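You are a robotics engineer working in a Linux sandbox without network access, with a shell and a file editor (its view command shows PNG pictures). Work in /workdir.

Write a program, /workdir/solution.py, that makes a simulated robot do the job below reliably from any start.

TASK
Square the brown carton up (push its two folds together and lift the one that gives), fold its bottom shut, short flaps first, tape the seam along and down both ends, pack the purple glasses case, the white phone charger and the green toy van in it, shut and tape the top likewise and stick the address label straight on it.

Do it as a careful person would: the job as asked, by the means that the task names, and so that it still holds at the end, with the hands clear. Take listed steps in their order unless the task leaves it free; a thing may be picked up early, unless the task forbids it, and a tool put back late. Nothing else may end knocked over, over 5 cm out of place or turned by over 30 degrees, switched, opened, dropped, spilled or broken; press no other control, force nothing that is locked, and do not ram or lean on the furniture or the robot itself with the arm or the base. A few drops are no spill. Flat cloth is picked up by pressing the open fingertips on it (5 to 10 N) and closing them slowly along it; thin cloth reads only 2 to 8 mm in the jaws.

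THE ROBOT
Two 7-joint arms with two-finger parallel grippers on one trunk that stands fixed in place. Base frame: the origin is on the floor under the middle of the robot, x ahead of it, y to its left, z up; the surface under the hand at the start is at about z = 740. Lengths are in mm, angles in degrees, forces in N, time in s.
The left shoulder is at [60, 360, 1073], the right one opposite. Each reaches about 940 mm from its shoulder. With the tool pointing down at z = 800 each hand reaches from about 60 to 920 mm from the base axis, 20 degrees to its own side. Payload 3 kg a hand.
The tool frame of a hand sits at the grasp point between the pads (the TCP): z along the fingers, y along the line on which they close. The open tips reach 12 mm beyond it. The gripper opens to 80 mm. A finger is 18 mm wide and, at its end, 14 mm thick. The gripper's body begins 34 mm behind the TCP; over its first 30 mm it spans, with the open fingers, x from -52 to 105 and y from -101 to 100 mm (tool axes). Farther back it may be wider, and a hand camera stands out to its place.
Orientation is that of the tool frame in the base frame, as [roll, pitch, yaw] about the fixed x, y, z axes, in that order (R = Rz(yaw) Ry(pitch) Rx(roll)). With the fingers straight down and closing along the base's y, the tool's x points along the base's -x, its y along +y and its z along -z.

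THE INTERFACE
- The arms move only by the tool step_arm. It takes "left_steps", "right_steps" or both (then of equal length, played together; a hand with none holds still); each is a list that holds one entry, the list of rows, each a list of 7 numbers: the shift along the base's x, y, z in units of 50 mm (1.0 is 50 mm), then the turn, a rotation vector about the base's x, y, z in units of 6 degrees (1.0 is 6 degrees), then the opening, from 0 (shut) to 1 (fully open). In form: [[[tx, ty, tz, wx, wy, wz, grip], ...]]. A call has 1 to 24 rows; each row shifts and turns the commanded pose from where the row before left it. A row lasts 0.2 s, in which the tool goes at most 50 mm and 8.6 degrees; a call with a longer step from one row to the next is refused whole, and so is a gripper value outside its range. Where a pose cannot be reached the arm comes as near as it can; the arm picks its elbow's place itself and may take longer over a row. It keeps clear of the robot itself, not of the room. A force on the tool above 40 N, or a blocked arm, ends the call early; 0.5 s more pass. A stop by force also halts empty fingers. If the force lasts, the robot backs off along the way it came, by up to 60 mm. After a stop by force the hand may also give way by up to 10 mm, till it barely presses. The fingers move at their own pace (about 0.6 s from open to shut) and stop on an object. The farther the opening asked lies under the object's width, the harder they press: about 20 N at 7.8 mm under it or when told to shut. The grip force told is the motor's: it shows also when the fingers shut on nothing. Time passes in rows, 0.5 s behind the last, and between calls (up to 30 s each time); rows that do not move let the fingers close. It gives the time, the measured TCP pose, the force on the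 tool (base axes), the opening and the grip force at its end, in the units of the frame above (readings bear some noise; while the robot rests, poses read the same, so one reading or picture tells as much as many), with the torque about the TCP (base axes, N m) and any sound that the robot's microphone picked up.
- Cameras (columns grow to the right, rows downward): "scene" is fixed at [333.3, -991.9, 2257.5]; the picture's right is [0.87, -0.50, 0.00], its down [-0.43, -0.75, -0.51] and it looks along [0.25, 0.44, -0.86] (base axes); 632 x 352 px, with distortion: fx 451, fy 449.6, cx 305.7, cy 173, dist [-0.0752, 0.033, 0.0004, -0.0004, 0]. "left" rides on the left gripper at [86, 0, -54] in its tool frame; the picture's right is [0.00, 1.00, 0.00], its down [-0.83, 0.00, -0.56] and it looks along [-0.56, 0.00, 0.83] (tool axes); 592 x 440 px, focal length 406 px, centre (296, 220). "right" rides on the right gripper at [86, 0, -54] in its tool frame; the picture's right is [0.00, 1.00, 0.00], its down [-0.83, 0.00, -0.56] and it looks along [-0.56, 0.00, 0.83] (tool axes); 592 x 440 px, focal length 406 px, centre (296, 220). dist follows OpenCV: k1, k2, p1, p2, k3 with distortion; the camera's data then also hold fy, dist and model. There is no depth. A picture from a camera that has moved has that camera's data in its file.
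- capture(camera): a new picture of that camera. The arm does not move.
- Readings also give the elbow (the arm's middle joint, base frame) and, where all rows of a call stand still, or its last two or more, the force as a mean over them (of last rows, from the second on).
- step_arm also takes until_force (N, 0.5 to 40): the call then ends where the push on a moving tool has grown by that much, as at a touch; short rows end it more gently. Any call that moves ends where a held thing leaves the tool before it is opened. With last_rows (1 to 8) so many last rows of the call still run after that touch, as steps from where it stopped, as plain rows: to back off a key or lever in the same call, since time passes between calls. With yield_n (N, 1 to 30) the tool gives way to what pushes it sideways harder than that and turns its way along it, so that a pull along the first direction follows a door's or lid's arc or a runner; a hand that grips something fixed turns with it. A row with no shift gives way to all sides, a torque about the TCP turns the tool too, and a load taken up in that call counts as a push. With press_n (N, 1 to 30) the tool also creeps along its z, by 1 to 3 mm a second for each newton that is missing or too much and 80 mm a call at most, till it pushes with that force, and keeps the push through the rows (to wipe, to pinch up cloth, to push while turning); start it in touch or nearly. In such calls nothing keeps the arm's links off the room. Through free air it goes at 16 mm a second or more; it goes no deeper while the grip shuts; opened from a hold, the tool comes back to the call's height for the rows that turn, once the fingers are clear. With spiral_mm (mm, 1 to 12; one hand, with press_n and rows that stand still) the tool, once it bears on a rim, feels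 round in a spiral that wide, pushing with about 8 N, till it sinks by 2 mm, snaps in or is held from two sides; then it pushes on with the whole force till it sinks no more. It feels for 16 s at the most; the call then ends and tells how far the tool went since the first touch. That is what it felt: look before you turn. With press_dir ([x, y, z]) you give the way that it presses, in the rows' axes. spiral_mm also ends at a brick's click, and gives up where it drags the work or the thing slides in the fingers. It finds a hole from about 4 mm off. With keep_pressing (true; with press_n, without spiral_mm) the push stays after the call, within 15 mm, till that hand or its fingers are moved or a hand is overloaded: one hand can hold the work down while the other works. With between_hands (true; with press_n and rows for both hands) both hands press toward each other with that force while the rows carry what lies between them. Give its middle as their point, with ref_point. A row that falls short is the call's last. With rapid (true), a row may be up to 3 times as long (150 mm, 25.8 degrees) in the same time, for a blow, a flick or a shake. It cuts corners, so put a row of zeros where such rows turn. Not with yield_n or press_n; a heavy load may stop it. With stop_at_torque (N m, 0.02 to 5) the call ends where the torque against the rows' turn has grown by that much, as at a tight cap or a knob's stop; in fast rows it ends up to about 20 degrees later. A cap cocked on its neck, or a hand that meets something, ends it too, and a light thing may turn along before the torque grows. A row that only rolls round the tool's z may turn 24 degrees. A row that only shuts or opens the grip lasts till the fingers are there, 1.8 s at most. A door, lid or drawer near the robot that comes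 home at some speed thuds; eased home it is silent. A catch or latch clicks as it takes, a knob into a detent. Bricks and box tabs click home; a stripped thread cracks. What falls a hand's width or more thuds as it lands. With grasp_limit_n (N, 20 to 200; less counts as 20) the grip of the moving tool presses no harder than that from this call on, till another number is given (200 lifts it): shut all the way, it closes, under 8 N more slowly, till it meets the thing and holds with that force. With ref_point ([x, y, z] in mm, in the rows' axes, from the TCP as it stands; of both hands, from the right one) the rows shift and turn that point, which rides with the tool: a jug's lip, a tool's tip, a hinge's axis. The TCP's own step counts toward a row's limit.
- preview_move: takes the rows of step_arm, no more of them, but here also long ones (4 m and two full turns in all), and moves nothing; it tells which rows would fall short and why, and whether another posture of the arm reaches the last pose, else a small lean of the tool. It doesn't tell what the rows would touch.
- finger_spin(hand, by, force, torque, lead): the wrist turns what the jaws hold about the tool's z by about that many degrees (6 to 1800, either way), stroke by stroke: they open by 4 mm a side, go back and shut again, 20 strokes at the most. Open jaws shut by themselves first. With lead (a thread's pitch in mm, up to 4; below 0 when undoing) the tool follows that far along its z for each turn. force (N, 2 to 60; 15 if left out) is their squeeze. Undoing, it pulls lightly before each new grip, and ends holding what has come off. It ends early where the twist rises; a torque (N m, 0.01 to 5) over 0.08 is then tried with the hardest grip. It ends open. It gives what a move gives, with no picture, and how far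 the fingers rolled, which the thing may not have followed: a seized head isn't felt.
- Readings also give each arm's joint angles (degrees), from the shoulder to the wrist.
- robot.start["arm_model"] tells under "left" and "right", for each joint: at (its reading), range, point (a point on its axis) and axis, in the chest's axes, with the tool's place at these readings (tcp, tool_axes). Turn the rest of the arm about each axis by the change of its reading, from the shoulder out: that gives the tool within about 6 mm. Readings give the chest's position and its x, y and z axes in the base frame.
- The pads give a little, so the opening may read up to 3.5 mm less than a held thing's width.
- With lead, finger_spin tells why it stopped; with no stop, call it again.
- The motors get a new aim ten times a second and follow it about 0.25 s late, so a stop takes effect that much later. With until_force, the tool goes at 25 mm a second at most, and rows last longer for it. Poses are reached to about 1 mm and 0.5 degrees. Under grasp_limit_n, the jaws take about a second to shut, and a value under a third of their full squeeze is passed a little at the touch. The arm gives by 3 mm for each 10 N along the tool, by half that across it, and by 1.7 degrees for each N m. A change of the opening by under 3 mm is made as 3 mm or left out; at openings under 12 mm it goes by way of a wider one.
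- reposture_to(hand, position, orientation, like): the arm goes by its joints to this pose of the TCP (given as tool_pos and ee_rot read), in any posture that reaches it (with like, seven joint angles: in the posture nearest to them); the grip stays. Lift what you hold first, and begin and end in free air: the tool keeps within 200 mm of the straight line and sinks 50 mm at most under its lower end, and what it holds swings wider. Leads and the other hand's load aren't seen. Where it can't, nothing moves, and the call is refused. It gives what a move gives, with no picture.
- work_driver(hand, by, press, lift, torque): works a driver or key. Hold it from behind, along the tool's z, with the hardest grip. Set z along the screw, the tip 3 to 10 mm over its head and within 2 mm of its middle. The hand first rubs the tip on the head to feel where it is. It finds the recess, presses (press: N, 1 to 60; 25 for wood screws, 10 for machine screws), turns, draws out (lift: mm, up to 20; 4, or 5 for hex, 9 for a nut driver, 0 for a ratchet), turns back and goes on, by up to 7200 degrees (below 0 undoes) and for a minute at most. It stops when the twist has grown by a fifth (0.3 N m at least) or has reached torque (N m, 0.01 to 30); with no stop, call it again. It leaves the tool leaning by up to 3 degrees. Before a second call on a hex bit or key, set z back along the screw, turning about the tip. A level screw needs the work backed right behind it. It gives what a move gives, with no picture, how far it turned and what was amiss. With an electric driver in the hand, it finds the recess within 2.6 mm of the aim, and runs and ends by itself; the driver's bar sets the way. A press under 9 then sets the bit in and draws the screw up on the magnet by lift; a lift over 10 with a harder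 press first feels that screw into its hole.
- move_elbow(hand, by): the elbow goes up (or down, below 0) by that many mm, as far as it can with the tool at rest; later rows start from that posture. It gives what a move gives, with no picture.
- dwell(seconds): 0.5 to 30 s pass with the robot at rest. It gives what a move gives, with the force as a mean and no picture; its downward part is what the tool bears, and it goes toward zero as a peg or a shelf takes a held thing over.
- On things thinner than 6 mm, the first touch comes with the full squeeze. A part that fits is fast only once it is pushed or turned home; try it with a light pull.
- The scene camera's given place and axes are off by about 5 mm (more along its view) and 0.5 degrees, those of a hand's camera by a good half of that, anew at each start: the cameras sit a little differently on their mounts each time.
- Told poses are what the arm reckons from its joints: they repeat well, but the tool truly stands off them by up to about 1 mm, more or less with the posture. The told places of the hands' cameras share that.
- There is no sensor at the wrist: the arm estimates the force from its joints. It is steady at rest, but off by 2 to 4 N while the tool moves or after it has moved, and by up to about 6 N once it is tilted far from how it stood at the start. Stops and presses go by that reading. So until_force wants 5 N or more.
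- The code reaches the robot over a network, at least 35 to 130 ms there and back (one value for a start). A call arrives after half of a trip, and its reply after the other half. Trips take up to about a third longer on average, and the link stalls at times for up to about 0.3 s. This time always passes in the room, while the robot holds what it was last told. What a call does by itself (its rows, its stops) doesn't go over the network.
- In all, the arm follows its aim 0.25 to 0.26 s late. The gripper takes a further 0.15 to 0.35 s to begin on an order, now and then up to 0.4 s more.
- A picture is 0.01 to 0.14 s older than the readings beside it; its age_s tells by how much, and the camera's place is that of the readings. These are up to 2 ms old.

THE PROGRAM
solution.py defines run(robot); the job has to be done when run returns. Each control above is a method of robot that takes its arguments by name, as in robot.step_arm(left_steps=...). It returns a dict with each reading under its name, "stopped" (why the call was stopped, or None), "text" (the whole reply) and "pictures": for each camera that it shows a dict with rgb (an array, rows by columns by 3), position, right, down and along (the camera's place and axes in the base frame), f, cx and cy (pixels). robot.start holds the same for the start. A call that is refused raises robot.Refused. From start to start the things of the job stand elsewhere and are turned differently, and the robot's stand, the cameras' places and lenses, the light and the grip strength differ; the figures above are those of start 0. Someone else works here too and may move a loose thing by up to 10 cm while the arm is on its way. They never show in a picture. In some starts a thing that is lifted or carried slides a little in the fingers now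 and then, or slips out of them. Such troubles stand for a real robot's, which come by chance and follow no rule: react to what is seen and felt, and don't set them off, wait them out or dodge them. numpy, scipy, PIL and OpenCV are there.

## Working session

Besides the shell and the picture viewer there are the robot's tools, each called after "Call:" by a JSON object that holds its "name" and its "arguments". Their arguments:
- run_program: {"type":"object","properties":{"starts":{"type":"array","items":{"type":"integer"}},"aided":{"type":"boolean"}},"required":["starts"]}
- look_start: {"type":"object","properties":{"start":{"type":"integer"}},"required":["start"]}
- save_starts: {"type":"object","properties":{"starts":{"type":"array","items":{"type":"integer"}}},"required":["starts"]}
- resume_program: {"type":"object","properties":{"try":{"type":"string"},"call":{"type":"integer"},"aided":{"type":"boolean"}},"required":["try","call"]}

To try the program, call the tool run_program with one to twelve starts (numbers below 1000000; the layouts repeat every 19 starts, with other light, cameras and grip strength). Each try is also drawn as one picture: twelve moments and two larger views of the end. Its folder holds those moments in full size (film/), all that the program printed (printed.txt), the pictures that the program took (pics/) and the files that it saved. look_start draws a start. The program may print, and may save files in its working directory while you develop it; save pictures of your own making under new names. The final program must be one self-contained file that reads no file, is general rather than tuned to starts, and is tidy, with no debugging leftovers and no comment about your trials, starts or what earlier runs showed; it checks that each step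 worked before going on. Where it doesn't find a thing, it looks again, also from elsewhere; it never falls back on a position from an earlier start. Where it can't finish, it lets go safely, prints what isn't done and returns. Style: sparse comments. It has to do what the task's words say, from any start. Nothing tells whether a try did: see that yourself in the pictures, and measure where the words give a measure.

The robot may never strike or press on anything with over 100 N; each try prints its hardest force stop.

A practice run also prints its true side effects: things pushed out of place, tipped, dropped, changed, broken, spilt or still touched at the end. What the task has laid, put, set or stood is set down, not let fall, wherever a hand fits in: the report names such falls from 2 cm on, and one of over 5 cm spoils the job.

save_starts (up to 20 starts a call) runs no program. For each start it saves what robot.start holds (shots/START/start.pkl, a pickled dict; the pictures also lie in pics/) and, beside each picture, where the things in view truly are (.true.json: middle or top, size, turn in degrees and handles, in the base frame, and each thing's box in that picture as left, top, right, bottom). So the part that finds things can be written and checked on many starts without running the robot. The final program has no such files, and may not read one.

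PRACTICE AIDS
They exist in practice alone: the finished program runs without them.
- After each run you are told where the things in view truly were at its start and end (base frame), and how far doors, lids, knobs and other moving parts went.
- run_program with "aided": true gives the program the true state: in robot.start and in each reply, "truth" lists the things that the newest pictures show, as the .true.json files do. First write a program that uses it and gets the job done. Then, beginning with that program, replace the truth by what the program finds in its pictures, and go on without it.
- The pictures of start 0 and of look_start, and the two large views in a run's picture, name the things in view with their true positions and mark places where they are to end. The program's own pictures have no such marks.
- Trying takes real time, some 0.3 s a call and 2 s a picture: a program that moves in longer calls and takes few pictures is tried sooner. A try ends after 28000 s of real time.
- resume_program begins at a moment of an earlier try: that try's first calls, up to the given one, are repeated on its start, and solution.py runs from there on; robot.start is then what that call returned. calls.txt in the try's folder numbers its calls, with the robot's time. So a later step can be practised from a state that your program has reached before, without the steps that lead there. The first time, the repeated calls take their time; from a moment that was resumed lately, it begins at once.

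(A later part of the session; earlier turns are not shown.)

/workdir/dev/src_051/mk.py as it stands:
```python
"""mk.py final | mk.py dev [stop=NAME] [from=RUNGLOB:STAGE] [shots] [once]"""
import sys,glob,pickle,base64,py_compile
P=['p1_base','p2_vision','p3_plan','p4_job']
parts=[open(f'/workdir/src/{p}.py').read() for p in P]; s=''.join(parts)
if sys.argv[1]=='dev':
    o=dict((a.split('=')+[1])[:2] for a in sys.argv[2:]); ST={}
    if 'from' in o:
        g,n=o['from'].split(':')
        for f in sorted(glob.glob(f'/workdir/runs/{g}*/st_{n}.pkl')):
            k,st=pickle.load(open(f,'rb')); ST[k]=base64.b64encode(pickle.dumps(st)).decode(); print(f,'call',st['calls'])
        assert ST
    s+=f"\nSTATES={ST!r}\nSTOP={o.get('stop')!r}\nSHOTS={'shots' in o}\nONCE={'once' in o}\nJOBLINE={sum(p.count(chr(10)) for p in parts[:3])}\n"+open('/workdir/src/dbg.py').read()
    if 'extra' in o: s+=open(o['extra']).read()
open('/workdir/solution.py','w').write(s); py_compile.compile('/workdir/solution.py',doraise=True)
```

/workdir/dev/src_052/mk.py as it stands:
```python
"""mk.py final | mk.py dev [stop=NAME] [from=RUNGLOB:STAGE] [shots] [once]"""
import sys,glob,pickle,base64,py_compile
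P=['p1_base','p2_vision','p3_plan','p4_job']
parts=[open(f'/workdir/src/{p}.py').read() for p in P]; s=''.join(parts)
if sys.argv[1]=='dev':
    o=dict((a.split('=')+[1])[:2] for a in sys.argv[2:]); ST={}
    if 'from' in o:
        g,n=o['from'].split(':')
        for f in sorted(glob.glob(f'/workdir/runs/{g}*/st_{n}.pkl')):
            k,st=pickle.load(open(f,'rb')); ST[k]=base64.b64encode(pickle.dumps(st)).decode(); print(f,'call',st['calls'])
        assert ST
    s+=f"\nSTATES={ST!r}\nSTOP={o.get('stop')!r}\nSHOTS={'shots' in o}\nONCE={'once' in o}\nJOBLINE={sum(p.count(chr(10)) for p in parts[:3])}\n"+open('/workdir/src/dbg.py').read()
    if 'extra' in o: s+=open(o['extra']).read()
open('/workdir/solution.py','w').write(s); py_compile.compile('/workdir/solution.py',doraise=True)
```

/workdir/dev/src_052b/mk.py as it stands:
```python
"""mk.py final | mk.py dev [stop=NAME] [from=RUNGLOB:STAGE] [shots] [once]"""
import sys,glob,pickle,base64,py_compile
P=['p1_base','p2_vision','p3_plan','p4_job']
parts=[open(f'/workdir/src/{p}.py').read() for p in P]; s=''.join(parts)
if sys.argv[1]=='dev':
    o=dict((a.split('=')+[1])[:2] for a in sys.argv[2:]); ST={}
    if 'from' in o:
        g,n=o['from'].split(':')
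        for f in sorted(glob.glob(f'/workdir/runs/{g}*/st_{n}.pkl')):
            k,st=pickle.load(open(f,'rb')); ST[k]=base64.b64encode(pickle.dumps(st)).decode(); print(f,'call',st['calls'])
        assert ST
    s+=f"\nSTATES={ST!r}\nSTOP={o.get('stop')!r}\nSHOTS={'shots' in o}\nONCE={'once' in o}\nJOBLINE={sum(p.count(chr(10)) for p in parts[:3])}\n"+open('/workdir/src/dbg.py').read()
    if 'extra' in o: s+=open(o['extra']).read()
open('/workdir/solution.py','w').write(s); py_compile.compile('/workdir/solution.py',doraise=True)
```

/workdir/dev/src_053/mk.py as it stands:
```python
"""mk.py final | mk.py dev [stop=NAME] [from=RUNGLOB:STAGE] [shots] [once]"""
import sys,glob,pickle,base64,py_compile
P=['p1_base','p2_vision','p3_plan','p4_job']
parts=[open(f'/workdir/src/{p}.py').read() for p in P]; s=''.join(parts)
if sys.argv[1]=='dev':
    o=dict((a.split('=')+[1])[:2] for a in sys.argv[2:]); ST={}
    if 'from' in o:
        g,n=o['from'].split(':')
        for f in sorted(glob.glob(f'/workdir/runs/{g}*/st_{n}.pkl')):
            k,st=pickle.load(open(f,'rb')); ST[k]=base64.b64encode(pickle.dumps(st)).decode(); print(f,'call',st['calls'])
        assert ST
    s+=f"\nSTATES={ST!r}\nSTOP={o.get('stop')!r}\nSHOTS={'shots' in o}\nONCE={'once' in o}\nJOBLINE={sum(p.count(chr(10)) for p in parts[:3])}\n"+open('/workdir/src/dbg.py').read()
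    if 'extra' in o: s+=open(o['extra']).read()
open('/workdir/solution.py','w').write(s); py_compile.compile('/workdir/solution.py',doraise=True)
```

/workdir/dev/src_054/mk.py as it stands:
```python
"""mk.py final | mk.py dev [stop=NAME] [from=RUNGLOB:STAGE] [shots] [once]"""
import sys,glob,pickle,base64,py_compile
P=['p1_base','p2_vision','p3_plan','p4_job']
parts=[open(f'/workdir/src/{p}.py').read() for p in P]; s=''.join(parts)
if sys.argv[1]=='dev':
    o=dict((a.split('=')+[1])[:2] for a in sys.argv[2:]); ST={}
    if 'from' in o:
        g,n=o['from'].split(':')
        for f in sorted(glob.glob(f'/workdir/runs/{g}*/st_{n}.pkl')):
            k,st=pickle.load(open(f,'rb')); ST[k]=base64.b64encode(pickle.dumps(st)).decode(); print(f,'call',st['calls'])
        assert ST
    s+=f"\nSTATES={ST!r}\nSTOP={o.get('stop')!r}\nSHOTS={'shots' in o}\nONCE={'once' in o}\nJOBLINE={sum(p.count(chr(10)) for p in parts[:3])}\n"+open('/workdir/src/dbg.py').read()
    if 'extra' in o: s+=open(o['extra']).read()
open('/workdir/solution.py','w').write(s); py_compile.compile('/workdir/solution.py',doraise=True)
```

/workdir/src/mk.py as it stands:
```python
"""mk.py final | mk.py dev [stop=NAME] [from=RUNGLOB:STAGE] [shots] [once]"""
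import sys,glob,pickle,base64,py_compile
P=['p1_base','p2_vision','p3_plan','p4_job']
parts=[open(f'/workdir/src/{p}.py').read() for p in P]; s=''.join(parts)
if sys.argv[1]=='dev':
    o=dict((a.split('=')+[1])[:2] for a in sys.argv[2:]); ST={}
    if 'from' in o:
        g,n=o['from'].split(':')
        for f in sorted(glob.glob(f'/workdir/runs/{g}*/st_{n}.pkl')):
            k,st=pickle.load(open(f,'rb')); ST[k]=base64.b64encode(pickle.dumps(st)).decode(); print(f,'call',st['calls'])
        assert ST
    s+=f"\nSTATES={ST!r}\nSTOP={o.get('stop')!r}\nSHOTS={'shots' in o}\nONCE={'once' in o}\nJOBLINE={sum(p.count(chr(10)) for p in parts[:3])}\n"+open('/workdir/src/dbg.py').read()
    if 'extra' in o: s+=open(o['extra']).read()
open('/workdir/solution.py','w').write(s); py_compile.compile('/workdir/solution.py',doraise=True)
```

```bash
cd /workdir; nproc; (python3 dev/fake.py 0 2 4 6 8 10 12 14 16 18 > /tmp/f1 &  python3 dev/fake.py 1 3 5 7 9 11 13 15 17 > /tmp/f2; wait); cat /tmp/f1 /tmp/f2 | grep -e layout -e TROUBLE -e " ik " -e lay_gun -e Error -e Trace
```

```text
2
layout 0
   open the carton stand_up:342 right ik -91 [ 563. -317.  802.] q[ 142.  -33. -123.  143.   58.  -32. -148.]
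   open the carton stand_up:344 right ik -72 [ 572. -317.  802.] q[ 142.  -36. -129.  144.   41.  -32. -138.]
   open the carton stand_up:345 right ik -61 [ 609. -317.  811.] q[ 142.  -40. -129.  137.   42.  -32. -143.]
   open the carton stand_up:354 right ik -210 [ 677. -287. 1022.] q[ 151.  -23. -129.  126.   95.  -23. -176.]
   open the carton stand_up:357 right ik -216 [ 692. -195. 1020.] q[ 159.  -28. -129.  120.   95.  -23. -176.]
   open the carton stand_up:358 right ik -210 [ 692. -195. 1006.] q[ 160.  -29. -131.  120.   95.  -23. -176.]
   open the carton stand_up:359 right ik -208 [ 692. -195. 1001.] q[ 161.  -29. -131.  119.   95.  -23. -176.]
   open the carton stand_up:363 right ik -259 [ 692. -195. 1126.] q[ 145.  -22. -115.  121.   95.  -23. -176.]
layout 2
   open the carton stand_up:342 right ik -71 [ 517. -262.  802.] q[-100.  -42.  117.  155.  -26.  -31.  -32.]
   open the carton stand_up:344 right ik -69 [ 526. -262.  802.] q[-101.  -43.  117.  153.  -28.  -31.  -30.]
   open the carton stand_up:345 right ik -56 [ 563. -258.  811.] q[-110.  -43.  122.  147.  -27.  -31.  -34.]
   open the carton stand_up:354 right ik -26 [ 566. -256.  868.] q[-121.  -27.  132.  152.  -13.  -31.  -59.]
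layout 4
layout 6
   open the carton stand_up:342 right ik -420 [ 546. -407.  802.] q[ -43.   29.   40.  174.   36.  -30. -143.]
   open the carton stand_up:344 right ik -133 [ 555. -407.  802.] q[ -40.   21.   36.  141.   43.   -2. -145.]
   open the carton stand_up:345 right ik -121 [ 592. -407.  811.] q[ -33.   24.   30.  135.   43.   -2. -145.]
   open the carton stand_up:354 right ik -100 [ 595. -405.  868.] q[ -46.   17.   43.  140.   43.   -2. -145.]
layout 8
layout 10
   open the carton stand_up:342 right ik -167 [ 572. -288.  842.] q[  7.  14.   7. 162.   8. -31. -82.]
layout 12
   open the carton stand_up:342 right ik -114 [ 506. -296.  802.] q[ 77.  27. -57. 155.   0. -12. -57.]
   open the carton stand_up:344 right ik -113 [ 515. -297.  802.] q[ 73.  27. -54. 153.   0. -12. -59.]
   open the carton stand_up:345 right ik -102 [ 551. -298.  811.] q[ 59.  26. -45. 148.   1. -12. -64.]
   open the carton stand_up:354 right ik -79 [ 555. -296.  868.] q[ 70.  18. -58. 152.   1. -12. -69.]
layout 14
   open the carton stand_up:342 right ik -291 [ 552. -283.  802.] q[ -15.   -4.   47.  164.   68.  -21. -131.]
   open the carton stand_up:344 right ik -135 [ 570. -282.  802.] q[-117.  -12.  112.  159.  -42.  -21.  -52.]
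   open the carton stand_up:345 right ik -74 [ 597. -279.  811.] q[-127.  -34.  135.  141.  -21.  -21.  -49.]
   open the carton stand_up:354 right ik -50 [ 601. -277.  868.] q[-129.  -24.  135.  145.  -21.  -21.  -57.]
   stick the label on look_from:133 left ik -202 [ 629.  -20. 1084.] q[ 159.  -37. -111.   83.  -38.   79.  -32.]
layout 16
layout 18
   open the carton stand_up:342 right ik -172 [ 535. -324.  842.] q[ 132.   -6. -126.  172.  -11.  -31.  -79.]
   open the carton stand_up:344 right ik -76 [ 547. -324.  802.] q[ 150.  -29. -137.  149.   38.  -31. -127.]
   open the carton stand_up:345 right ik -64 [ 583. -324.  811.] q[ 150.  -33. -137.  142.   39.  -31. -132.]
   open the carton stand_up:354 right ik -208 [ 652. -294. 1022.] q[ 163.  -14. -143.  134.   88.  -13. -165.]
   open the carton stand_up:357 right ik -224 [ 692. -195. 1020.] q[ 163.  -21. -138.  120.  114.  -12. -191.]
   open the carton stand_up:358 right ik -219 [ 692. -195. 1006.] q[ 163.  -22. -138.  120.  114.  -12. -191.]
   open the carton stand_up:359 right ik -217 [ 692. -195. 1001.] q[ 163.  -22. -138.  120.  113.  -12. -191.]
   open the carton stand_up:363 right ik -264 [ 692. -195. 1126.] q[ 163.  -12. -137.  120.  117.  -12. -191.]
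layout 1
   open the carton stand_up:342 right ik -375 [ 549. -300.  802.] q[ 81.  57. -85. 163. -71. -31.   7.]
   open the carton stand_up:344 right ik -267 [ 558. -300.  802.] q[ 65.  39. -65. 163. -31. -28. -39.]
   open the carton stand_up:345 right ik -124 [ 595. -300.  821.] q[ 73.  47. -75. 151. -53. -31. -13.]
   open the carton stand_up:354 right ik -22 [ 598. -299.  868.] q[ 44.  25. -38. 149.  -8. -31. -66.]
layout 3
   open the carton stand_up:342 right ik -62 [ 544. -317.  842.] q[ 46.  22. -40. 156. -10. -33. -68.]
   open the carton stand_up:344 right ik -57 [ 555. -317.  802.] q[-154.  -29.  155.  149.  -15.  -33.  -67.]
   open the carton stand_up:345 right ik -41 [ 592. -317.  811.] q[-154.  -32.  155.  144.  -14.  -33.  -66.]
   open the carton stand_up:354 right ik -22 [ 595. -315.  868.] q[-154.  -24.  155.  148.  -12.  -33.  -71.]
layout 5
   open the carton stand_up:342 right ik -100 [ 546. -317.  802.] q[ 76.  34. -66. 155. -30. -21. -32.]
   open the carton stand_up:344 right ik -90 [ 555. -317.  802.] q[ 61.  35. -56. 147. -35. -21. -32.]
layout 7
   open the carton stand_up:342 right ik -71 [ 507. -334.  907.] q[ -52.   -5.   62.  148.  115.    4. -197.]
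layout 9
   open the carton stand_up:342 right ik -248 [ 524. -327.  842.] q[   4.   -6.   -1.  172. -113.   36.   17.]
layout 11
   open the carton stand_up:342 right ik -177 [ 501. -258.  842.] q[-124.  -11.  158.  172.   58.  -24. -109.]
   open the carton stand_up:344 right ik -76 [ 513. -258.  802.] q[-97. -40. 119. 155. -15. -24. -34.]
   open the carton stand_up:345 right ik -68 [ 549. -258.  811.] q[-103.  -41.  119.  149.  -23.  -24.  -30.]
   open the carton stand_up:354 right ik -58 [ 553. -257.  868.] q[-127.   -9.  154.  159.   42.  -28. -105.]
layout 13
   open the carton stand_up:342 right ik -67 [ 501. -326.  907.] q[ -56.   -7.   66.  148.  122.    6. -205.]
layout 15
   open the carton stand_up:342 right ik -79 [ 546. -367.  802.] q[ 144.  -28. -137.  149.   35.  -28. -129.]
   open the carton stand_up:344 right ik -77 [ 555. -367.  802.] q[ 144.  -30. -137.  147.   36.  -28. -131.]
   open the carton stand_up:345 right ik -64 [ 592. -367.  811.] q[ 144.  -33. -137.  141.   37.  -28. -135.]
   open the carton stand_up:354 right ik -38 [ 595. -365.  868.] q[ 144.  -24. -137.  146.   31.  -28. -126.]
layout 17
   open the carton stand_up:342 right ik -116 [ 536. -417.  802.] q[ -54.   27.   56.  137.   85.  -11. -188.]
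   open the carton stand_up:344 right ik -114 [ 545. -417.  802.] q[ -54.   27.   56.  137.   85.  -11. -188.]
   open the carton stand_up:345 right ik -104 [ 582. -417.  811.] q[ -54.   27.   56.  134.   84.  -11. -188.]
   open the carton stand_up:354 right ik -80 [ 585. -415.  868.] q[ -54.   27.   56.  132.   84.  -11. -188.]
```

```bash
cd /workdir; cp -r src dev/src_055; python3 src/mk.py dev
```

```text
(no output)
```

Call:
{"name": "run_program", "arguments": {"starts": [124,152,170,178,179,180,181,182,183,184,185,186], "aided": true}}

```text
start 124: the program ran to its end; ended at 779 s after 357 calls; force stops 0; side effects: none; picture: runs/055_start124/film.png
truly, at the start (base frame, mm): brown carton middle [740.0, -228.0, 742.0], turned -81.0 degrees; purple glasses case middle [644.0, -8.0, 758.0], turned 17.0 degrees; brown carton inside top [696.0, -234.0, 828.0], turned -81.0 degrees; white phone charger middle [675.0, 161.0, 754.0], turned 162.0 degrees; green toy van middle [782.0, 77.0, 759.0], turned 70.0 degrees; address label middle [888.0, 115.0, 815.0], turned -76.0 degrees; brown carton back bottom flap middle [673.0, -410.0, 752.0], turned to 0.0 degrees (shut 90.0, open 0.0); brown carton front bottom flap middle [647.0, -242.0, 742.0], turned to 0.0 degrees (shut 90.0, open 0.0); brown carton left bottom flap middle [646.0, -206.0, 749.0], turned to 0.0 degrees (shut 90.0, open 0.0); brown carton right bottom flap middle [682.0, -444.0, 745.0], turned to -0.0 degrees (shut 90.0, open 0.0); label feeder middle [913.0, 121.0, 777.0], turned -76.0 degrees; brown carton back wall middle [766.0, -396.0, 752.0], turned to 178.0 degrees (shut 90.0, open 0.0); brown carton left wall middle [735.0, -193.0, 749.0], turned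 to 2.0 degrees (shut 90.0, open 0.0); brown carton right wall middle [771.0, -431.0, 745.0], turned to 2.0 degrees (shut 90.0, open 0.0); brown carton back top flap middle [858.0, -382.0, 752.0], turned to 0.0 degrees (shut 90.0, open 0.0); brown carton front top flap middle [833.0, -214.0, 742.0], turned to 0.0 degrees (shut 90.0, open 0.0)
truly, at the end (base frame, mm): brown carton middle [655.0, -214.0, 792.0], turned -179.0 degrees; address label middle [648.0, -170.0, 845.0], turned -88.0 degrees; brown carton back top flap middle [648.0, -83.0, 843.0], turned to 90.2 degrees (shut 90.0, open 0.0); brown carton right top flap middle [572.0, -128.0, 839.0], turned to 89.9 degrees (shut 90.0, open 0.0); brown carton front top flap middle [654.0, -170.0, 843.0], turned to 90.2 degrees (shut 90.0, open 0.0); brown carton left top flap middle [729.0, -126.0, 839.0], turned to 89.9 degrees (shut 90.0, open 0.0); brown carton back wall middle [646.0, -40.0, 792.0], turned to 91.5 degrees (shut 90.0, open 0.0); brown carton right wall middle [529.0, -130.0, 792.0], turned to 88.5 degrees (shut 90.0, open 0.0); brown carton left wall middle [773.0, -124.0, 792.0], turned to 88.5 degrees (shut 90.0, open 0.0)
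truly, parts that move: brown carton back bottom flap turns from 90 (shut) to 0 (open) degrees: 0 at the start, -12.8 to 90.3 on the way, 90 at the end; brown carton front bottom flap turns from 90 (shut) to 0 (open) degrees: 0 at the start, 0 to 90.3 on the way, 90 at the end; brown carton left bottom flap turns from 90 (shut) to 0 (open) degrees: 0 at the start, -57.7 to 160 on the way, 89.7 at the end; brown carton right bottom flap turns from 90 (shut) to 0 (open) degrees: -0 at the start, -30.9 to 163.9 on the way, 89.7 at the end; brown carton back wall turns from 90 (shut) to 0 (open) degrees: 178 at the start, 46.2 to 178 on the way, 91.5 at the end; brown carton left wall turns from 90 (shut) to 0 (open) degrees: 2 at the start, 2 to 133.8 on the way, 88.5 at the end; brown carton right wall turns from 90 (shut) to 0 (open) degrees: 2 at the start, 2 to 133.8 on the way, 88.5 at the end; brown carton back top flap turns from 90 (shut) to 0 (open) degrees: 0 at the start, -60.5 to 90.3 on the way, 90.2 at the end
ALL DONE 778

start 152: the program ran to its end; ended at 804 s after 382 calls; force stops 0; side effects: none; picture: runs/055_start152/film.png
truly, at the start (base frame, mm): purple glasses case middle [782.0, 37.0, 758.0], turned 115.0 degrees; brown carton inside top [690.0, -219.0, 828.0], turned -98.0 degrees; white phone charger middle [649.0, 32.0, 754.0], turned 61.0 degrees; green toy van middle [744.0, 227.0, 759.0], turned 109.0 degrees; address label middle [915.0, 84.0, 815.0], turned -87.0 degrees; label feeder middle [941.0, 85.0, 777.0], turned -87.0 degrees; brown carton front bottom flap middle [641.0, -212.0, 742.0], turned to 0.0 degrees (shut 90.0, open 0.0); brown carton left bottom flap middle [650.0, -178.0, 749.0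], turned to 0.0 degrees (shut 90.0, open 0.0); brown carton back bottom flap middle [617.0, -380.0, 752.0], turned to 0.0 degrees (shut 90.0, open 0.0); brown carton right bottom flap middle [615.0, -415.0, 745.0], turned to -0.0 degrees (shut 90.0, open 0.0); brown carton left wall middle [739.0, -191.0, 749.0], turned to 2.0 degrees (shut 90.0, open 0.0)
truly, at the end (base frame, mm): brown carton middle [654.0, -214.0, 792.0], turned -180.0 degrees; address label middle [640.0, -168.0, 845.0], turned -90.0 degrees; brown carton back top flap middle [648.0, -84.0, 843.0], turned to 90.2 degrees (shut 90.0, open 0.0); brown carton right top flap middle [572.0, -127.0, 839.0], turned to 89.9 degrees (shut 90.0, open 0.0); brown carton front top flap middle [654.0, -171.0, 843.0], turned to 90.2 degrees (shut 90.0, open 0.0); brown carton left top flap middle [730.0, -128.0, 839.0], turned to 89.9 degrees (shut 90.0, open 0.0); brown carton back wall middle [648.0, -40.0, 792.0], turned to 91.7 degrees (shut 90.0, open 0.0); brown carton right wall middle [529.0, -128.0, 792.0], turned to 88.3 degrees (shut 90.0, open 0.0); brown carton left wall middle [773.0, -126.0, 792.0], turned to 88.3 degrees (shut 90.0, open 0.0)
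truly, parts that move: brown carton front bottom flap turns from 90 (shut) to 0 (open) degrees: 0 at the start, -0.2 to 90.3 on the way, 90 at the end; brown carton left bottom flap turns from 90 (shut) to 0 (open) degrees: 0 at the start, -57.9 to 159 on the way, 89.7 at the end; brown carton back bottom flap turns from 90 (shut) to 0 (open) degrees: 0 at the start, -16.8 to 90.3 on the way, 90 at the end; brown carton right bottom flap turns from 90 (shut) to 0 (open) degrees: -0 at the start, -30.8 to 163.1 on the way, 89.7 at the end; brown carton left wall turns from 90 (shut) to 0 (open) degrees: 2 at the start, 2 to 134 on the way, 88.3 at the end; brown carton left top flap turns from 90 (shut) to 0 (open) degrees: 0 at the start, -1.8 to 122.8 on the way, 89.9 at the end; brown carton front top flap turns from 90 (shut) to 0 (open) degrees: 0 at the start, -43.8 to 90.3 on the way, 90.2 at the end; brown carton back wall turns from 90 (shut) to 0 (open) degrees: 178 at the start, 46 to 178 on the way, 91.7 at the end
FAILED clear_table stopped in row 4 (left hand): the held thing left the tool; the commanded pose is now the measured one
ALL DONE 804

start 170: the program ran to its end; ended at 857 s after 403 calls; force stops 0; side effects: none; picture: runs/055_start170/film.png
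truly, at the start (base frame, mm): brown carton middle [702.0, -265.0, 742.0], turned -80.0 degrees; purple glasses case middle [759.0, -34.0, 758.0], turned 22.0 degrees; brown carton inside top [658.0, -272.0, 828.0], turned -80.0 degrees; white phone charger middle [594.0, -55.0, 754.0], turned 34.0 degrees; green toy van middle [735.0, 140.0, 759.0], turned 68.0 degrees; address label middle [892.0, 64.0, 815.0], turned -90.0 degrees; brown carton left bottom flap middle [607.0, -245.0, 749.0], turned to 0.0 degrees (shut 90.0, open 0.0); brown carton front bottom flap middle [609.0, -280.0, 742.0], turned to 0.0 degrees (shut 90.0, open 0.0); brown carton left wall middle [696.0, -230.0, 749.0], turned to 2.0 degrees (shut 90.0, open 0.0); brown carton back bottom flap middle [638.0, -448.0, 752.0], turned to 0.0 degrees (shut 90.0, open 0.0); brown carton left top flap middle [785.0, -215.0, 749.0], turned to 0.0 degrees (shut 90.0, open 0.0); brown carton back wall middle [730.0, -432.0, 752.0], turned to 178.0 degrees (shut 90.0, open 0.0); brown carton front top flap middle [794.0, -249.0, 742.0], turned to 0.0 degrees (shut 90.0, open 0.0)
truly, at the end (base frame, mm): brown carton middle [661.0, -217.0, 792.0], turned 174.0 degrees; address label middle [654.0, -169.0, 845.0], turned -97.0 degrees; brown carton back top flap middle [669.0, -87.0, 843.0], turned to 90.2 degrees (shut 90.0, open 0.0); brown carton right top flap middle [589.0, -120.0, 839.0], turned to 89.9 degrees (shut 90.0, open 0.0); brown carton front top flap middle [665.0, -174.0, 843.0], turned to 90.2 degrees (shut 90.0, open 0.0); brown carton back wall middle [673.0, -44.0, 792.0], turned to 92.2 degrees (shut 90.0, open 0.0); brown carton left top flap middle [745.0, -141.0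, 839.0], turned to 89.9 degrees (shut 90.0, open 0.0); brown carton right wall middle [546.0, -117.0, 792.0], turned to 87.8 degrees (shut 90.0, open 0.0); brown carton left wall middle [788.0, -144.0, 792.0], turned to 87.8 degrees (shut 90.0, open 0.0); label feeder middle [918.0, 65.0, 777.0], turned -90.0 degrees
truly, parts that move: brown carton left bottom flap turns from 90 (shut) to 0 (open) degrees: 0 at the start, -58 to 162.2 on the way, 89.7 at the end; brown carton front bottom flap turns from 90 (shut) to 0 (open) degrees: 0 at the start, -0.1 to 90.3 on the way, 90 at the end; brown carton left wall turns from 90 (shut) to 0 (open) degrees: 2 at the start, 2 to 134.3 on the way, 87.8 at the end; brown carton back bottom flap turns from 90 (shut) to 0 (open) degrees: 0 at the start, -26 to 90.3 on the way, 90 at the end; brown carton left top flap turns from 90 (shut) to 0 (open) degrees: 0 at the start, -1.5 to 126.5 on the way, 89.9 at the end; brown carton back wall turns from 90 (shut) to 0 (open) degrees: 178 at the start, 45.7 to 178 on the way, 92.2 at the end; brown carton front top flap turns from 90 (shut) to 0 (open) degrees: 0 at the start, -44.3 to 90.3 on the way, 90.2 at the end; brown carton back top flap turns from 90 (shut) to 0 (open) degrees: 0 at the start, -60.9 to 90.3 on the way, 90.2 at the end
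ALL DONE 856

start 178: the program ran to its end; ended at 791 s after 372 calls; force stops 0; side effects: none; picture: runs/055_start178/film.png
truly, at the start (base frame, mm): purple glasses case middle [629.0, 53.0, 758.0], turned 166.0 degrees; brown carton inside top [682.0, -204.0, 828.0], turned -107.0 degrees; white phone charger middle [634.0, 162.0, 754.0], turned -127.0 degrees; green toy van middle [776.0, 132.0, 759.0], turned 6.0 degrees; address label middle [907.0, 39.0, 815.0], turned -121.0 degrees; brown carton back bottom flap middle [586.0, -352.0, 752.0], turned to 0.0 degrees (shut 90.0, open 0.0); brown carton right bottom flap middle [580.0, -387.0, 745.0], turned to -0.0 degrees (shut 90.0, open 0.0); brown carton front bottom flap middle [635.0, -189.0, 742.0], turned to 0.0 degrees (shut 90.0, open 0.0); brown carton left bottom flap middle [649.0, -157.0, 749.0], turned to 0.0 degrees (shut 90.0, open 0.0); brown carton back wall middle [676.0, -379.0, 752.0], turned to 178.0 degrees (shut 90.0, open 0.0); brown carton right wall middle [666.0, -413.0, 745.0], turned to 2.0 degrees (shut 90.0, open 0.0); brown carton left wall middle [735.0, -183.0, 749.0], turned to 2.0 degrees (shut 90.0, open 0.0); brown carton back top flap middle [766.0, -406.0, 752.0], turned to 0.0 degrees (shut 90.0, open 0.0); brown carton right top flap middle [752.0, -439.0, 745.0], turned to -0.0 degrees (shut 90.0, open 0.0); brown carton front top flap middle [815.0, -244.0, 742.0], turned to 0.0 degrees (shut 90.0, open 0.0); brown carton left top flap middle [821.0, -209.0, 749.0], turned to 0.0 degrees (shut 90.0, open 0.0)
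truly, at the end (base frame, mm): brown carton middle [649.0, -218.0, 792.0], turned -180.0 degrees; address label middle [637.0, -175.0, 845.0], turned -90.0 degrees; brown carton back top flap middle [645.0, -88.0, 843.0], turned to 90.2 degrees (shut 90.0, open 0.0); brown carton right top flap middle [568.0, -131.0, 839.0], turned to 89.9 degrees (shut 90.0, open 0.0); brown carton front top flap middle [649.0, -175.0, 843.0], turned to 90.2 degrees (shut 90.0, open 0.0); brown carton left top flap middle [726.0, -131.0, 839.0], turned to 89.9 degrees (shut 90.0, open 0.0); brown carton back wall middle [645.0, -44.0, 792.0], turned to 90.9 degrees (shut 90.0, open 0.0); brown carton right wall middle [525.0, -132.0, 792.0], turned to 89.1 degrees (shut 90.0, open 0.0); brown carton left wall middle [769.0, -130.0, 792.0], turned to 89.1 degrees (shut 90.0, open 0.0); label feeder middle [929.0, 26.0, 777.0], turned -121.0 degrees
truly, parts that move: brown carton back bottom flap turns from 90 (shut) to 0 (open) degrees: 0 at the start, -26.1 to 90.3 on the way, 90 at the end; brown carton right bottom flap turns from 90 (shut) to 0 (open) degrees: -0 at the start, -30.8 to 162.6 on the way, 89.7 at the end; brown carton front bottom flap turns from 90 (shut) to 0 (open) degrees: 0 at the start, -0.3 to 90.3 on the way, 90 at the end; brown carton left bottom flap turns from 90 (shut) to 0 (open) degrees: 0 at the start, -57.7 to 161.8 on the way, 89.7 at the end; brown carton back wall turns from 90 (shut) to 0 (open) degrees: 178 at the start, 46.5 to 178 on the way, 90.9 at the end; brown carton right wall turns from 90 (shut) to 0 (open) degrees: 2 at the start, 2 to 133.5 on the way, 89.1 at the end; brown carton left wall turns from 90 (shut) to 0 (open)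 degrees: 2 at the start, 2 to 133.5 on the way, 89.1 at the end; brown carton back top flap turns from 90 (shut) to 0 (open) degrees: 0 at the start, -60.9 to 90.3 on the way, 90.2 at the end
ALL DONE 790

start 179: the program ran to its end; ended at 846 s after 392 calls; force stops 0; side effects: none; picture: runs/055_start179/film.png
truly, at the start (base frame, mm): purple glasses case middle [656.0, 12.0, 758.0], turned 13.0 degrees; brown carton inside top [707.0, -184.0, 828.0], turned -110.0 degrees; white phone charger middle [642.0, 143.0, 754.0], turned 14.0 degrees; green toy van middle [785.0, 108.0, 759.0], turned 24.0 degrees; address label middle [894.0, 23.0, 815.0], turned -81.0 degrees; brown carton back bottom flap middle [603.0, -327.0, 752.0], turned to 0.0 degrees (shut 90.0, open 0.0); brown carton right bottom flap middle [595.0, -361.0, 745.0], turned to -0.0 degrees (shut 90.0, open 0.0); brown carton back wall middle [692.0, -359.0, 752.0], turned to 178.0 degrees (shut 90.0, open 0.0); brown carton right wall middle [680.0, -392.0, 745.0], turned to 2.0 degrees (shut 90.0, open 0.0); brown carton front bottom flap middle [661.0, -167.0, 742.0], turned to 0.0 degrees (shut 90.0, open 0.0); brown carton back top flap middle [780.0, -390.0, 752.0], turned to 0.0 degrees (shut 90.0, open 0.0); brown carton right top flap middle [765.0, -422.0, 745.0], turned to -0.0 degrees (shut 90.0, open 0.0); brown carton left bottom flap middle [677.0, -135.0, 749.0], turned to 0.0 degrees (shut 90.0, open 0.0); brown carton left wall middle [761.0, -166.0, 749.0], turned to 2.0 degrees (shut 90.0, open 0.0); brown carton front top flap middle [838.0, -231.0, 742.0], turned to 0.0 degrees (shut 90.0, open 0.0); brown carton left top flap middle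 [846.0, -196.0, 749.0], turned to 0.0 degrees (shut 90.0, open 0.0)
truly, at the end (base frame, mm): brown carton middle [647.0, -257.0, 792.0], turned 179.0 degrees; address label middle [631.0, -210.0, 845.0], turned -91.0 degrees; brown carton back top flap middle [644.0, -127.0, 843.0], turned to 90.2 degrees (shut 90.0, open 0.0); brown carton right top flap middle [567.0, -168.0, 839.0], turned to 89.9 degrees (shut 90.0, open 0.0); brown carton front top flap middle [647.0, -214.0, 843.0], turned to 90.2 degrees (shut 90.0, open 0.0); brown carton back wall middle [645.0, -84.0, 792.0], turned to 91.6 degrees (shut 90.0, open 0.0); brown carton left top flap middle [724.0, -173.0, 839.0], turned to 89.9 degrees (shut 90.0, open 0.0); brown carton right wall middle [524.0, -169.0, 792.0], turned to 88.4 degrees (shut 90.0, open 0.0); brown carton left wall middle [767.0, -172.0, 792.0], turned to 88.4 degrees (shut 90.0, open 0.0); red tape gun middle [748.0, -624.0, 769.0], turned 7.0 degrees
truly, parts that move: brown carton back bottom flap turns from 90 (shut) to 0 (open) degrees: 0 at the start, -12.9 to 90.3 on the way, 90 at the end; brown carton right bottom flap turns from 90 (shut) to 0 (open) degrees: -0 at the start, -31.4 to 164.9 on the way, 89.7 at the end; brown carton back wall turns from 90 (shut) to 0 (open) degrees: 178 at the start, 45.6 to 178 on the way, 91.6 at the end; brown carton right wall turns from 90 (shut) to 0 (open) degrees: 2 at the start, 2 to 134.4 on the way, 88.4 at the end; brown carton front bottom flap turns from 90 (shut) to 0 (open) degrees: 0 at the start, -0.4 to 90.3 on the way, 90 at the end; brown carton back top flap turns from 90 (shut) to 0 (open) degrees: 0 at the start, -60.9 to 90.3 on the way, 90.2 at the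 end; brown carton right top flap turns from 90 (shut) to 0 (open) degrees: -0 at the start, -0 to 123.1 on the way, 89.9 at the end; brown carton left bottom flap turns from 90 (shut) to 0 (open) degrees: 0 at the start, -58.4 to 160.7 on the way, 89.7 at the end
FAILED pack_case stopped in row 4 (left hand): the held thing left the tool; the commanded pose is now the measured one
ALL DONE 845

start 180: the program ran to its end; ended at 785 s after 370 calls; force stops 1, the hardest at 40 N; side effects: none; picture: runs/055_start180/film.png
truly, at the start (base frame, mm): brown carton middle [735.0, -185.0, 742.0], turned -90.0 degrees; purple glasses case middle [675.0, 5.0, 758.0], turned 2.0 degrees; brown carton inside top [690.0, -185.0, 828.0], turned -90.0 degrees; white phone charger middle [598.0, 196.0, 754.0], turned 123.0 degrees; green toy van middle [699.0, 145.0, 759.0], turned -99.0 degrees; address label middle [875.0, 55.0, 815.0], turned -90.0 degrees; brown carton back bottom flap middle [641.0, -355.0, 752.0], turned to 0.0 degrees (shut 90.0, open 0.0); brown carton right bottom flap middle [645.0, -390.0, 745.0], turned to -0.0 degrees (shut 90.0, open 0.0); brown carton front bottom flap middle [641.0, -185.0, 742.0], turned to 0.0 degrees (shut 90.0, open 0.0); brown carton left bottom flap middle [645.0, -150.0, 749.0], turned to 0.0 degrees (shut 90.0, open 0.0); brown carton back wall middle [735.0, -355.0, 752.0], turned to 178.0 degrees (shut 90.0, open 0.0); brown carton right wall middle [735.0, -390.0, 745.0], turned to 2.0 degrees (shut 90.0, open 0.0); brown carton left wall middle [735.0, -150.0, 749.0], turned to 2.0 degrees (shut 90.0, open 0.0); brown carton back top flap middle [829.0, -355.0, 752.0], turned to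 0.0 degrees (shut 90.0, open 0.0); brown carton right top flap middle [825.0, -390.0, 745.0], turned to -0.0 degrees (shut 90.0, open 0.0); brown carton front top flap middle [829.0, -185.0, 742.0], turned to 0.0 degrees (shut 90.0, open 0.0)
truly, at the end (base frame, mm): brown carton middle [647.0, -217.0, 792.0], turned -180.0 degrees; address label middle [637.0, -172.0, 845.0], turned -89.0 degrees; brown carton back top flap middle [643.0, -87.0, 843.0], turned to 90.2 degrees (shut 90.0, open 0.0); brown carton right top flap middle [566.0, -130.0, 839.0], turned to 89.9 degrees (shut 90.0, open 0.0); brown carton front top flap middle [647.0, -174.0, 843.0], turned to 90.2 degrees (shut 90.0, open 0.0); brown carton left top flap middle [723.0, -131.0, 839.0], turned to 89.9 degrees (shut 90.0, open 0.0); brown carton back wall middle [643.0, -44.0, 792.0], turned to 91.2 degrees (shut 90.0, open 0.0); brown carton right wall middle [523.0, -131.0, 792.0], turned to 88.8 degrees (shut 90.0, open 0.0); brown carton left wall middle [767.0, -130.0, 792.0], turned to 88.8 degrees (shut 90.0, open 0.0); label feeder middle [900.0, 55.0, 777.0], turned -90.0 degrees; red tape gun middle [749.0, -595.0, 769.0], turned 10.0 degrees
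truly, parts that move: brown carton back bottom flap turns from 90 (shut) to 0 (open) degrees: 0 at the start, -14.6 to 90.3 on the way, 90 at the end; brown carton right bottom flap turns from 90 (shut) to 0 (open) degrees: -0 at the start, -31.1 to 162.6 on the way, 89.7 at the end; brown carton front bottom flap turns from 90 (shut) to 0 (open) degrees: 0 at the start, -1 to 90.3 on the way, 90 at the end; brown carton left bottom flap turns from 90 (shut) to 0 (open) degrees: 0 at the start, -57.7 to 160.2 on the way, 89.7 at the end; brown carton back wall turns from 90 (shut) to 0 (open) degrees: 178 at the start, 46.1 to 178 on the way, 91.2 at the end; brown carton right wall turns from 90 (shut) to 0 (open) degrees: 2 at the start, 2 to 133.9 on the way, 88.8 at the end; brown carton left wall turns from 90 (shut) to 0 (open) degrees: 2 at the start, 2 to 133.9 on the way, 88.8 at the end; brown carton back top flap turns from 90 (shut) to 0 (open) degrees: 0 at the start, -60.8 to 90.4 on the way, 90.2 at the end
FAILED pack_van stopped in row 4 (left hand): the held thing left the tool; the commanded pose is now the measured one
FAILED peel_label stopped in row 3 (left hand): the force on the tool passed its limit at 40 N (the readings are from after the stop); the commanded pose is now the measured one
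ALL DONE 785

start 181: the program ran to its end; ended at 757 s after 353 calls; force stops 0; side effects: none; picture: runs/055_start181/film.png
truly, at the start (base frame, mm): brown carton middle [740.0, -227.0, 742.0], turned -81.0 degrees; purple glasses case middle [644.0, -7.0, 758.0], turned 17.0 degrees; brown carton inside top [696.0, -234.0, 828.0], turned -81.0 degrees; white phone charger middle [675.0, 161.0, 754.0], turned 162.0 degrees; green toy van middle [782.0, 77.0, 759.0], turned 70.0 degrees; address label middle [888.0, 115.0, 815.0], turned -76.0 degrees; brown carton left bottom flap middle [646.0, -206.0, 749.0], turned to 0.0 degrees (shut 90.0, open 0.0); brown carton front bottom flap middle [648.0, -241.0, 742.0], turned to 0.0 degrees (shut 90.0, open 0.0); brown carton back bottom flap middle [673.0, -409.0, 752.0], turned to 0.0 degrees (shut 90.0, open 0.0); brown carton left wall middle [735.0, -193.0, 749.0], turned to 2.0 degrees (shut 90.0, open 0.0); brown carton right bottom flap middle [682.0, -444.0, 745.0], turned to -0.0 degrees (shut 90.0, open 0.0); label feeder middle [913.0, 122.0, 777.0], turned -76.0 degrees; brown carton back wall middle [766.0, -395.0, 752.0], turned to 178.0 degrees (shut 90.0, open 0.0)
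truly, at the end (base frame, mm): brown carton middle [641.0, -218.0, 792.0], turned 179.0 degrees; address label middle [635.0, -174.0, 845.0], turned -92.0 degrees; brown carton back top flap middle [639.0, -88.0, 843.0], turned to 90.2 degrees (shut 90.0, open 0.0); brown carton right top flap middle [562.0, -129.0, 839.0], turned to 89.9 degrees (shut 90.0, open 0.0); brown carton front top flap middle [642.0, -175.0, 843.0], turned to 90.2 degrees (shut 90.0, open 0.0); brown carton left top flap middle [719.0, -134.0, 839.0], turned to 89.9 degrees (shut 90.0, open 0.0); brown carton back wall middle [640.0, -45.0, 792.0], turned to 91.5 degrees (shut 90.0, open 0.0); brown carton right wall middle [519.0, -129.0, 792.0], turned to 88.5 degrees (shut 90.0, open 0.0); brown carton left wall middle [762.0, -134.0, 792.0], turned to 88.5 degrees (shut 90.0, open 0.0)
truly, parts that move: brown carton left bottom flap turns from 90 (shut) to 0 (open) degrees: 0 at the start, -58.1 to 161.9 on the way, 89.7 at the end; brown carton front bottom flap turns from 90 (shut) to 0 (open) degrees: 0 at the start, -1.5 to 90.3 on the way, 90 at the end; brown carton back bottom flap turns from 90 (shut) to 0 (open) degrees: 0 at the start, -12.5 to 90.3 on the way, 90 at the end; brown carton left wall turns from 90 (shut) to 0 (open) degrees: 2 at the start, 2 to 133.7 on the way, 88.5 at the end; brown carton right bottom flap turns from 90 (shut) to 0 (open) degrees: -0 at the start, -31.5 to 163.1 on the way, 89.7 at the end; brown carton back wall turns from 90 (shut) to 0 (open) degrees: 178 at the start, 46.3 to 178 on the way, 91.5 at the end; brown carton left top flap turns from 90 (shut) to 0 (open) degrees: 0 at the start, -1.5 to 125.3 on the way, 89.9 at the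 end; brown carton front top flap turns from 90 (shut) to 0 (open) degrees: 0 at the start, -44.1 to 90.3 on the way, 90.2 at the end
ALL DONE 756

start 182: the program ran to its end; ended at 804 s after 372 calls; force stops 0; side effects: none; picture: runs/055_start182/film.png
truly, at the start (base frame, mm): brown carton middle [698.0, -128.0, 742.0], turned -100.0 degrees; purple glasses case middle [647.0, 77.0, 758.0], turned -8.0 degrees; brown carton inside top [654.0, -120.0, 828.0], turned -100.0 degrees; white phone charger middle [619.0, 171.0, 754.0], turned -45.0 degrees; green toy van middle [703.0, 211.0, 759.0], turned -92.0 degrees; address label middle [885.0, 96.0, 815.0], turned -96.0 degrees; brown carton back bottom flap middle [576.0, -279.0, 752.0], turned to 0.0 degrees (shut 90.0, open 0.0); brown carton back wall middle [669.0, -295.0, 752.0], turned to 178.0 degrees (shut 90.0, open 0.0); brown carton right bottom flap middle [574.0, -314.0, 745.0], turned to -0.0 degrees (shut 90.0, open 0.0); brown carton front bottom flap middle [606.0, -112.0, 742.0], turned to 0.0 degrees (shut 90.0, open 0.0); brown carton right wall middle [662.0, -330.0, 745.0], turned to 2.0 degrees (shut 90.0, open 0.0); brown carton left bottom flap middle [616.0, -78.0, 749.0], turned to 0.0 degrees (shut 90.0, open 0.0); brown carton left wall middle [704.0, -93.0, 749.0], turned to 2.0 degrees (shut 90.0, open 0.0); brown carton back top flap middle [761.0, -311.0, 752.0], turned to 0.0 degrees (shut 90.0, open 0.0); brown carton right top flap middle [751.0, -345.0, 745.0], turned to -0.0 degrees (shut 90.0, open 0.0); brown carton front top flap middle [790.0, -144.0, 742.0], turned to 0.0 degrees (shut 90.0, open 0.0)
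truly, at the end (base frame, mm): brown carton middle [653.0, -215.0, 792.0], turned -180.0 degrees; address label middle [644.0, -173.0, 845.0], turned -89.0 degrees; brown carton back top flap middle [646.0, -85.0, 843.0], turned to 90.2 degrees (shut 90.0, open 0.0); brown carton right top flap middle [571.0, -128.0, 839.0], turned to 89.9 degrees (shut 90.0, open 0.0); brown carton front top flap middle [653.0, -172.0, 843.0], turned to 90.2 degrees (shut 90.0, open 0.0); brown carton left top flap middle [728.0, -129.0, 839.0], turned to 89.9 degrees (shut 90.0, open 0.0); brown carton back wall middle [646.0, -42.0, 792.0], turned to 92.0 degrees (shut 90.0, open 0.0); brown carton right wall middle [528.0, -129.0, 792.0], turned to 88.0 degrees (shut 90.0, open 0.0); brown carton left wall middle [771.0, -128.0, 792.0], turned to 88.0 degrees (shut 90.0, open 0.0); red tape gun middle [814.0, -502.0, 769.0], turned 10.0 degrees; label feeder middle [911.0, 94.0, 777.0], turned -96.0 degrees
truly, parts that move: brown carton back bottom flap turns from 90 (shut) to 0 (open) degrees: 0 at the start, -13.6 to 90.3 on the way, 90 at the end; brown carton back wall turns from 90 (shut) to 0 (open) degrees: 178 at the start, 45.3 to 178 on the way, 92 at the end; brown carton right bottom flap turns from 90 (shut) to 0 (open) degrees: -0 at the start, -31.1 to 165.3 on the way, 89.7 at the end; brown carton front bottom flap turns from 90 (shut) to 0 (open) degrees: 0 at the start, -0.4 to 90.3 on the way, 90 at the end; brown carton right wall turns from 90 (shut) to 0 (open) degrees: 2 at the start, 2 to 134.7 on the way, 88 at the end; brown carton left bottom flap turns from 90 (shut) to 0 (open) degrees: 0 at the start, -58 to 160.5 on the way, 89.7 at the end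; brown carton left wall turns from 90 (shut) to 0 (open) degrees: 2 at the start, 2 to 134.7 on the way, 88 at the end; brown carton back top flap turns from 90 (shut) to 0 (open) degrees: 0 at the start, -60.5 to 90.3 on the way, 90.2 at the end
ALL DONE 804

start 183: the program ran to its end; ended at 750 s after 358 calls; force stops 0; side effects: none; picture: runs/055_start183/film.png
truly, at the start (base frame, mm): brown carton middle [670.0, -220.0, 742.0], turned -92.0 degrees; purple glasses case middle [660.0, -13.0, 758.0], turned 12.0 degrees; brown carton inside top [626.0, -218.0, 828.0], turned -92.0 degrees; white phone charger middle [681.0, 91.0, 754.0], turned 157.0 degrees; green toy van middle [654.0, 221.0, 759.0], turned -148.0 degrees; address label middle [864.0, 43.0, 815.0], turned -73.0 degrees; brown carton back bottom flap middle [569.0, -385.0, 752.0], turned to 0.0 degrees (shut 90.0, open 0.0); brown carton front bottom flap middle [576.0, -215.0, 742.0], turned to 0.0 degrees (shut 90.0, open 0.0); brown carton right bottom flap middle [571.0, -420.0, 745.0], turned to -0.0 degrees (shut 90.0, open 0.0); brown carton left bottom flap middle [582.0, -181.0, 749.0], turned to 0.0 degrees (shut 90.0, open 0.0); brown carton back wall middle [663.0, -389.0, 752.0], turned to 178.0 degrees (shut 90.0, open 0.0); brown carton right wall middle [661.0, -425.0, 745.0], turned to 2.0 degrees (shut 90.0, open 0.0); brown carton left wall middle [672.0, -184.0, 749.0], turned to 2.0 degrees (shut 90.0, open 0.0); brown carton back top flap middle [756.0, -393.0, 752.0], turned to 0.0 degrees (shut 90.0, open 0.0); brown carton front top flap middle [764.0, -224.0, 742.0], turned to 0.0 degrees (shut 90.0, open 0.0); brown carton right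 top flap middle [751.0, -428.0, 745.0], turned to -0.0 degrees (shut 90.0, open 0.0)
truly, at the end (base frame, mm): brown carton middle [650.0, -260.0, 792.0], turned -180.0 degrees; address label middle [644.0, -216.0, 845.0], turned -90.0 degrees; brown carton back top flap middle [643.0, -130.0, 843.0], turned to 90.2 degrees (shut 90.0, open 0.0); brown carton right top flap middle [568.0, -172.0, 839.0], turned to 89.9 degrees (shut 90.0, open 0.0); brown carton front top flap middle [650.0, -217.0, 843.0], turned to 90.2 degrees (shut 90.0, open 0.0); brown carton left top flap middle [725.0, -174.0, 839.0], turned to 89.9 degrees (shut 90.0, open 0.0); brown carton back wall middle [643.0, -86.0, 792.0], turned to 92.1 degrees (shut 90.0, open 0.0); brown carton right wall middle [525.0, -174.0, 792.0], turned to 87.9 degrees (shut 90.0, open 0.0); brown carton left wall middle [768.0, -172.0, 792.0], turned to 87.9 degrees (shut 90.0, open 0.0); label feeder middle [890.0, 50.0, 777.0], turned -73.0 degrees; red tape gun middle [818.0, -575.0, 769.0], turned 26.0 degrees
truly, parts that move: brown carton back bottom flap turns from 90 (shut) to 0 (open) degrees: 0 at the start, -14.5 to 90.3 on the way, 90 at the end; brown carton front bottom flap turns from 90 (shut) to 0 (open) degrees: 0 at the start, -0.1 to 90.3 on the way, 90 at the end; brown carton right bottom flap turns from 90 (shut) to 0 (open) degrees: -0 at the start, -31.6 to 166.5 on the way, 89.7 at the end; brown carton left bottom flap turns from 90 (shut) to 0 (open) degrees: 0 at the start, -57.9 to 159.9 on the way, 89.7 at the end; brown carton back wall turns from 90 (shut) to 0 (open) degrees: 178 at the start, 45.1 to 178 on the way, 92.1 at the end; brown carton right wall turns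 from 90 (shut) to 0 (open) degrees: 2 at the start, 2 to 134.9 on the way, 87.9 at the end; brown carton left wall turns from 90 (shut) to 0 (open) degrees: 2 at the start, 2 to 134.9 on the way, 87.9 at the end; brown carton back top flap turns from 90 (shut) to 0 (open) degrees: 0 at the start, -60.9 to 90.3 on the way, 90.2 at the end
ALL DONE 750

start 184: the program ran to its end; ended at 807 s after 375 calls; force stops 0; side effects: none; picture: runs/055_start184/film.png
truly, at the start (base frame, mm): brown carton middle [735.0, -179.0, 742.0], turned -111.0 degrees; purple glasses case middle [659.0, 90.0, 758.0], turned 126.0 degrees; brown carton inside top [693.0, -163.0, 828.0], turned -111.0 degrees; white phone charger middle [743.0, 290.0, 754.0], turned -79.0 degrees; green toy van middle [632.0, 233.0, 759.0], turned -151.0 degrees; address label middle [797.0, 101.0, 815.0], turned -95.0 degrees; brown carton back bottom flap middle [587.0, -305.0, 752.0], turned to 0.0 degrees (shut 90.0, open 0.0); brown carton back wall middle [675.0, -338.0, 752.0], turned to 178.0 degrees (shut 90.0, open 0.0); brown carton front bottom flap middle [647.0, -146.0, 742.0], turned to 0.0 degrees (shut 90.0, open 0.0); brown carton back top flap middle [763.0, -371.0, 752.0], turned to 0.0 degrees (shut 90.0, open 0.0); brown carton left bottom flap middle [663.0, -115.0, 749.0], turned to 0.0 degrees (shut 90.0, open 0.0); brown carton left wall middle [747.0, -146.0, 749.0], turned to 2.0 degrees (shut 90.0, open 0.0); label feeder middle [823.0, 98.0, 777.0], turned -95.0 degrees; brown carton front top flap middle [823.0, -212.0, 742.0], turned to 0.0 degrees (shut 90.0, open 0.0); brown carton left top flap middle [831.0, -178.0, 749.0], turned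 to 0.0 degrees (shut 90.0, open 0.0)
truly, at the end (base frame, mm): brown carton middle [651.0, -217.0, 792.0], turned 180.0 degrees; address label middle [638.0, -169.0, 845.0], turned -90.0 degrees; brown carton back top flap middle [645.0, -87.0, 843.0], turned to 90.2 degrees (shut 90.0, open 0.0); brown carton right top flap middle [569.0, -129.0, 839.0], turned to 89.9 degrees (shut 90.0, open 0.0); brown carton front top flap middle [651.0, -174.0, 843.0], turned to 90.2 degrees (shut 90.0, open 0.0); brown carton left top flap middle [727.0, -132.0, 839.0], turned to 89.9 degrees (shut 90.0, open 0.0); brown carton back wall middle [645.0, -43.0, 792.0], turned to 92.2 degrees (shut 90.0, open 0.0); brown carton right wall middle [526.0, -130.0, 792.0], turned to 87.8 degrees (shut 90.0, open 0.0); brown carton left wall middle [770.0, -130.0, 792.0], turned to 87.8 degrees (shut 90.0, open 0.0); label feeder middle [823.0, 98.0, 777.0], turned -95.0 degrees; red tape gun middle [769.0, -590.0, 769.0], turned 11.0 degrees
truly, parts that move: brown carton back bottom flap turns from 90 (shut) to 0 (open) degrees: 0 at the start, -26.9 to 90.3 on the way, 90 at the end; brown carton back wall turns from 90 (shut) to 0 (open) degrees: 178 at the start, 45.7 to 178 on the way, 92.2 at the end; brown carton front bottom flap turns from 90 (shut) to 0 (open) degrees: 0 at the start, -0.2 to 90.3 on the way, 90 at the end; brown carton back top flap turns from 90 (shut) to 0 (open) degrees: 0 at the start, -60.7 to 90.3 on the way, 90.2 at the end; brown carton left bottom flap turns from 90 (shut) to 0 (open) degrees: 0 at the start, -58.1 to 162.2 on the way, 89.7 at the end; brown carton left wall turns from 90 (shut) to 0 (open) degrees: 2 at the start, 2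 to 134.4 on the way, 87.8 at the end; brown carton front top flap turns from 90 (shut) to 0 (open) degrees: 0 at the start, -44.1 to 90.3 on the way, 90.2 at the end; brown carton left top flap turns from 90 (shut) to 0 (open) degrees: 0 at the start, -1.5 to 126.3 on the way, 89.9 at the end
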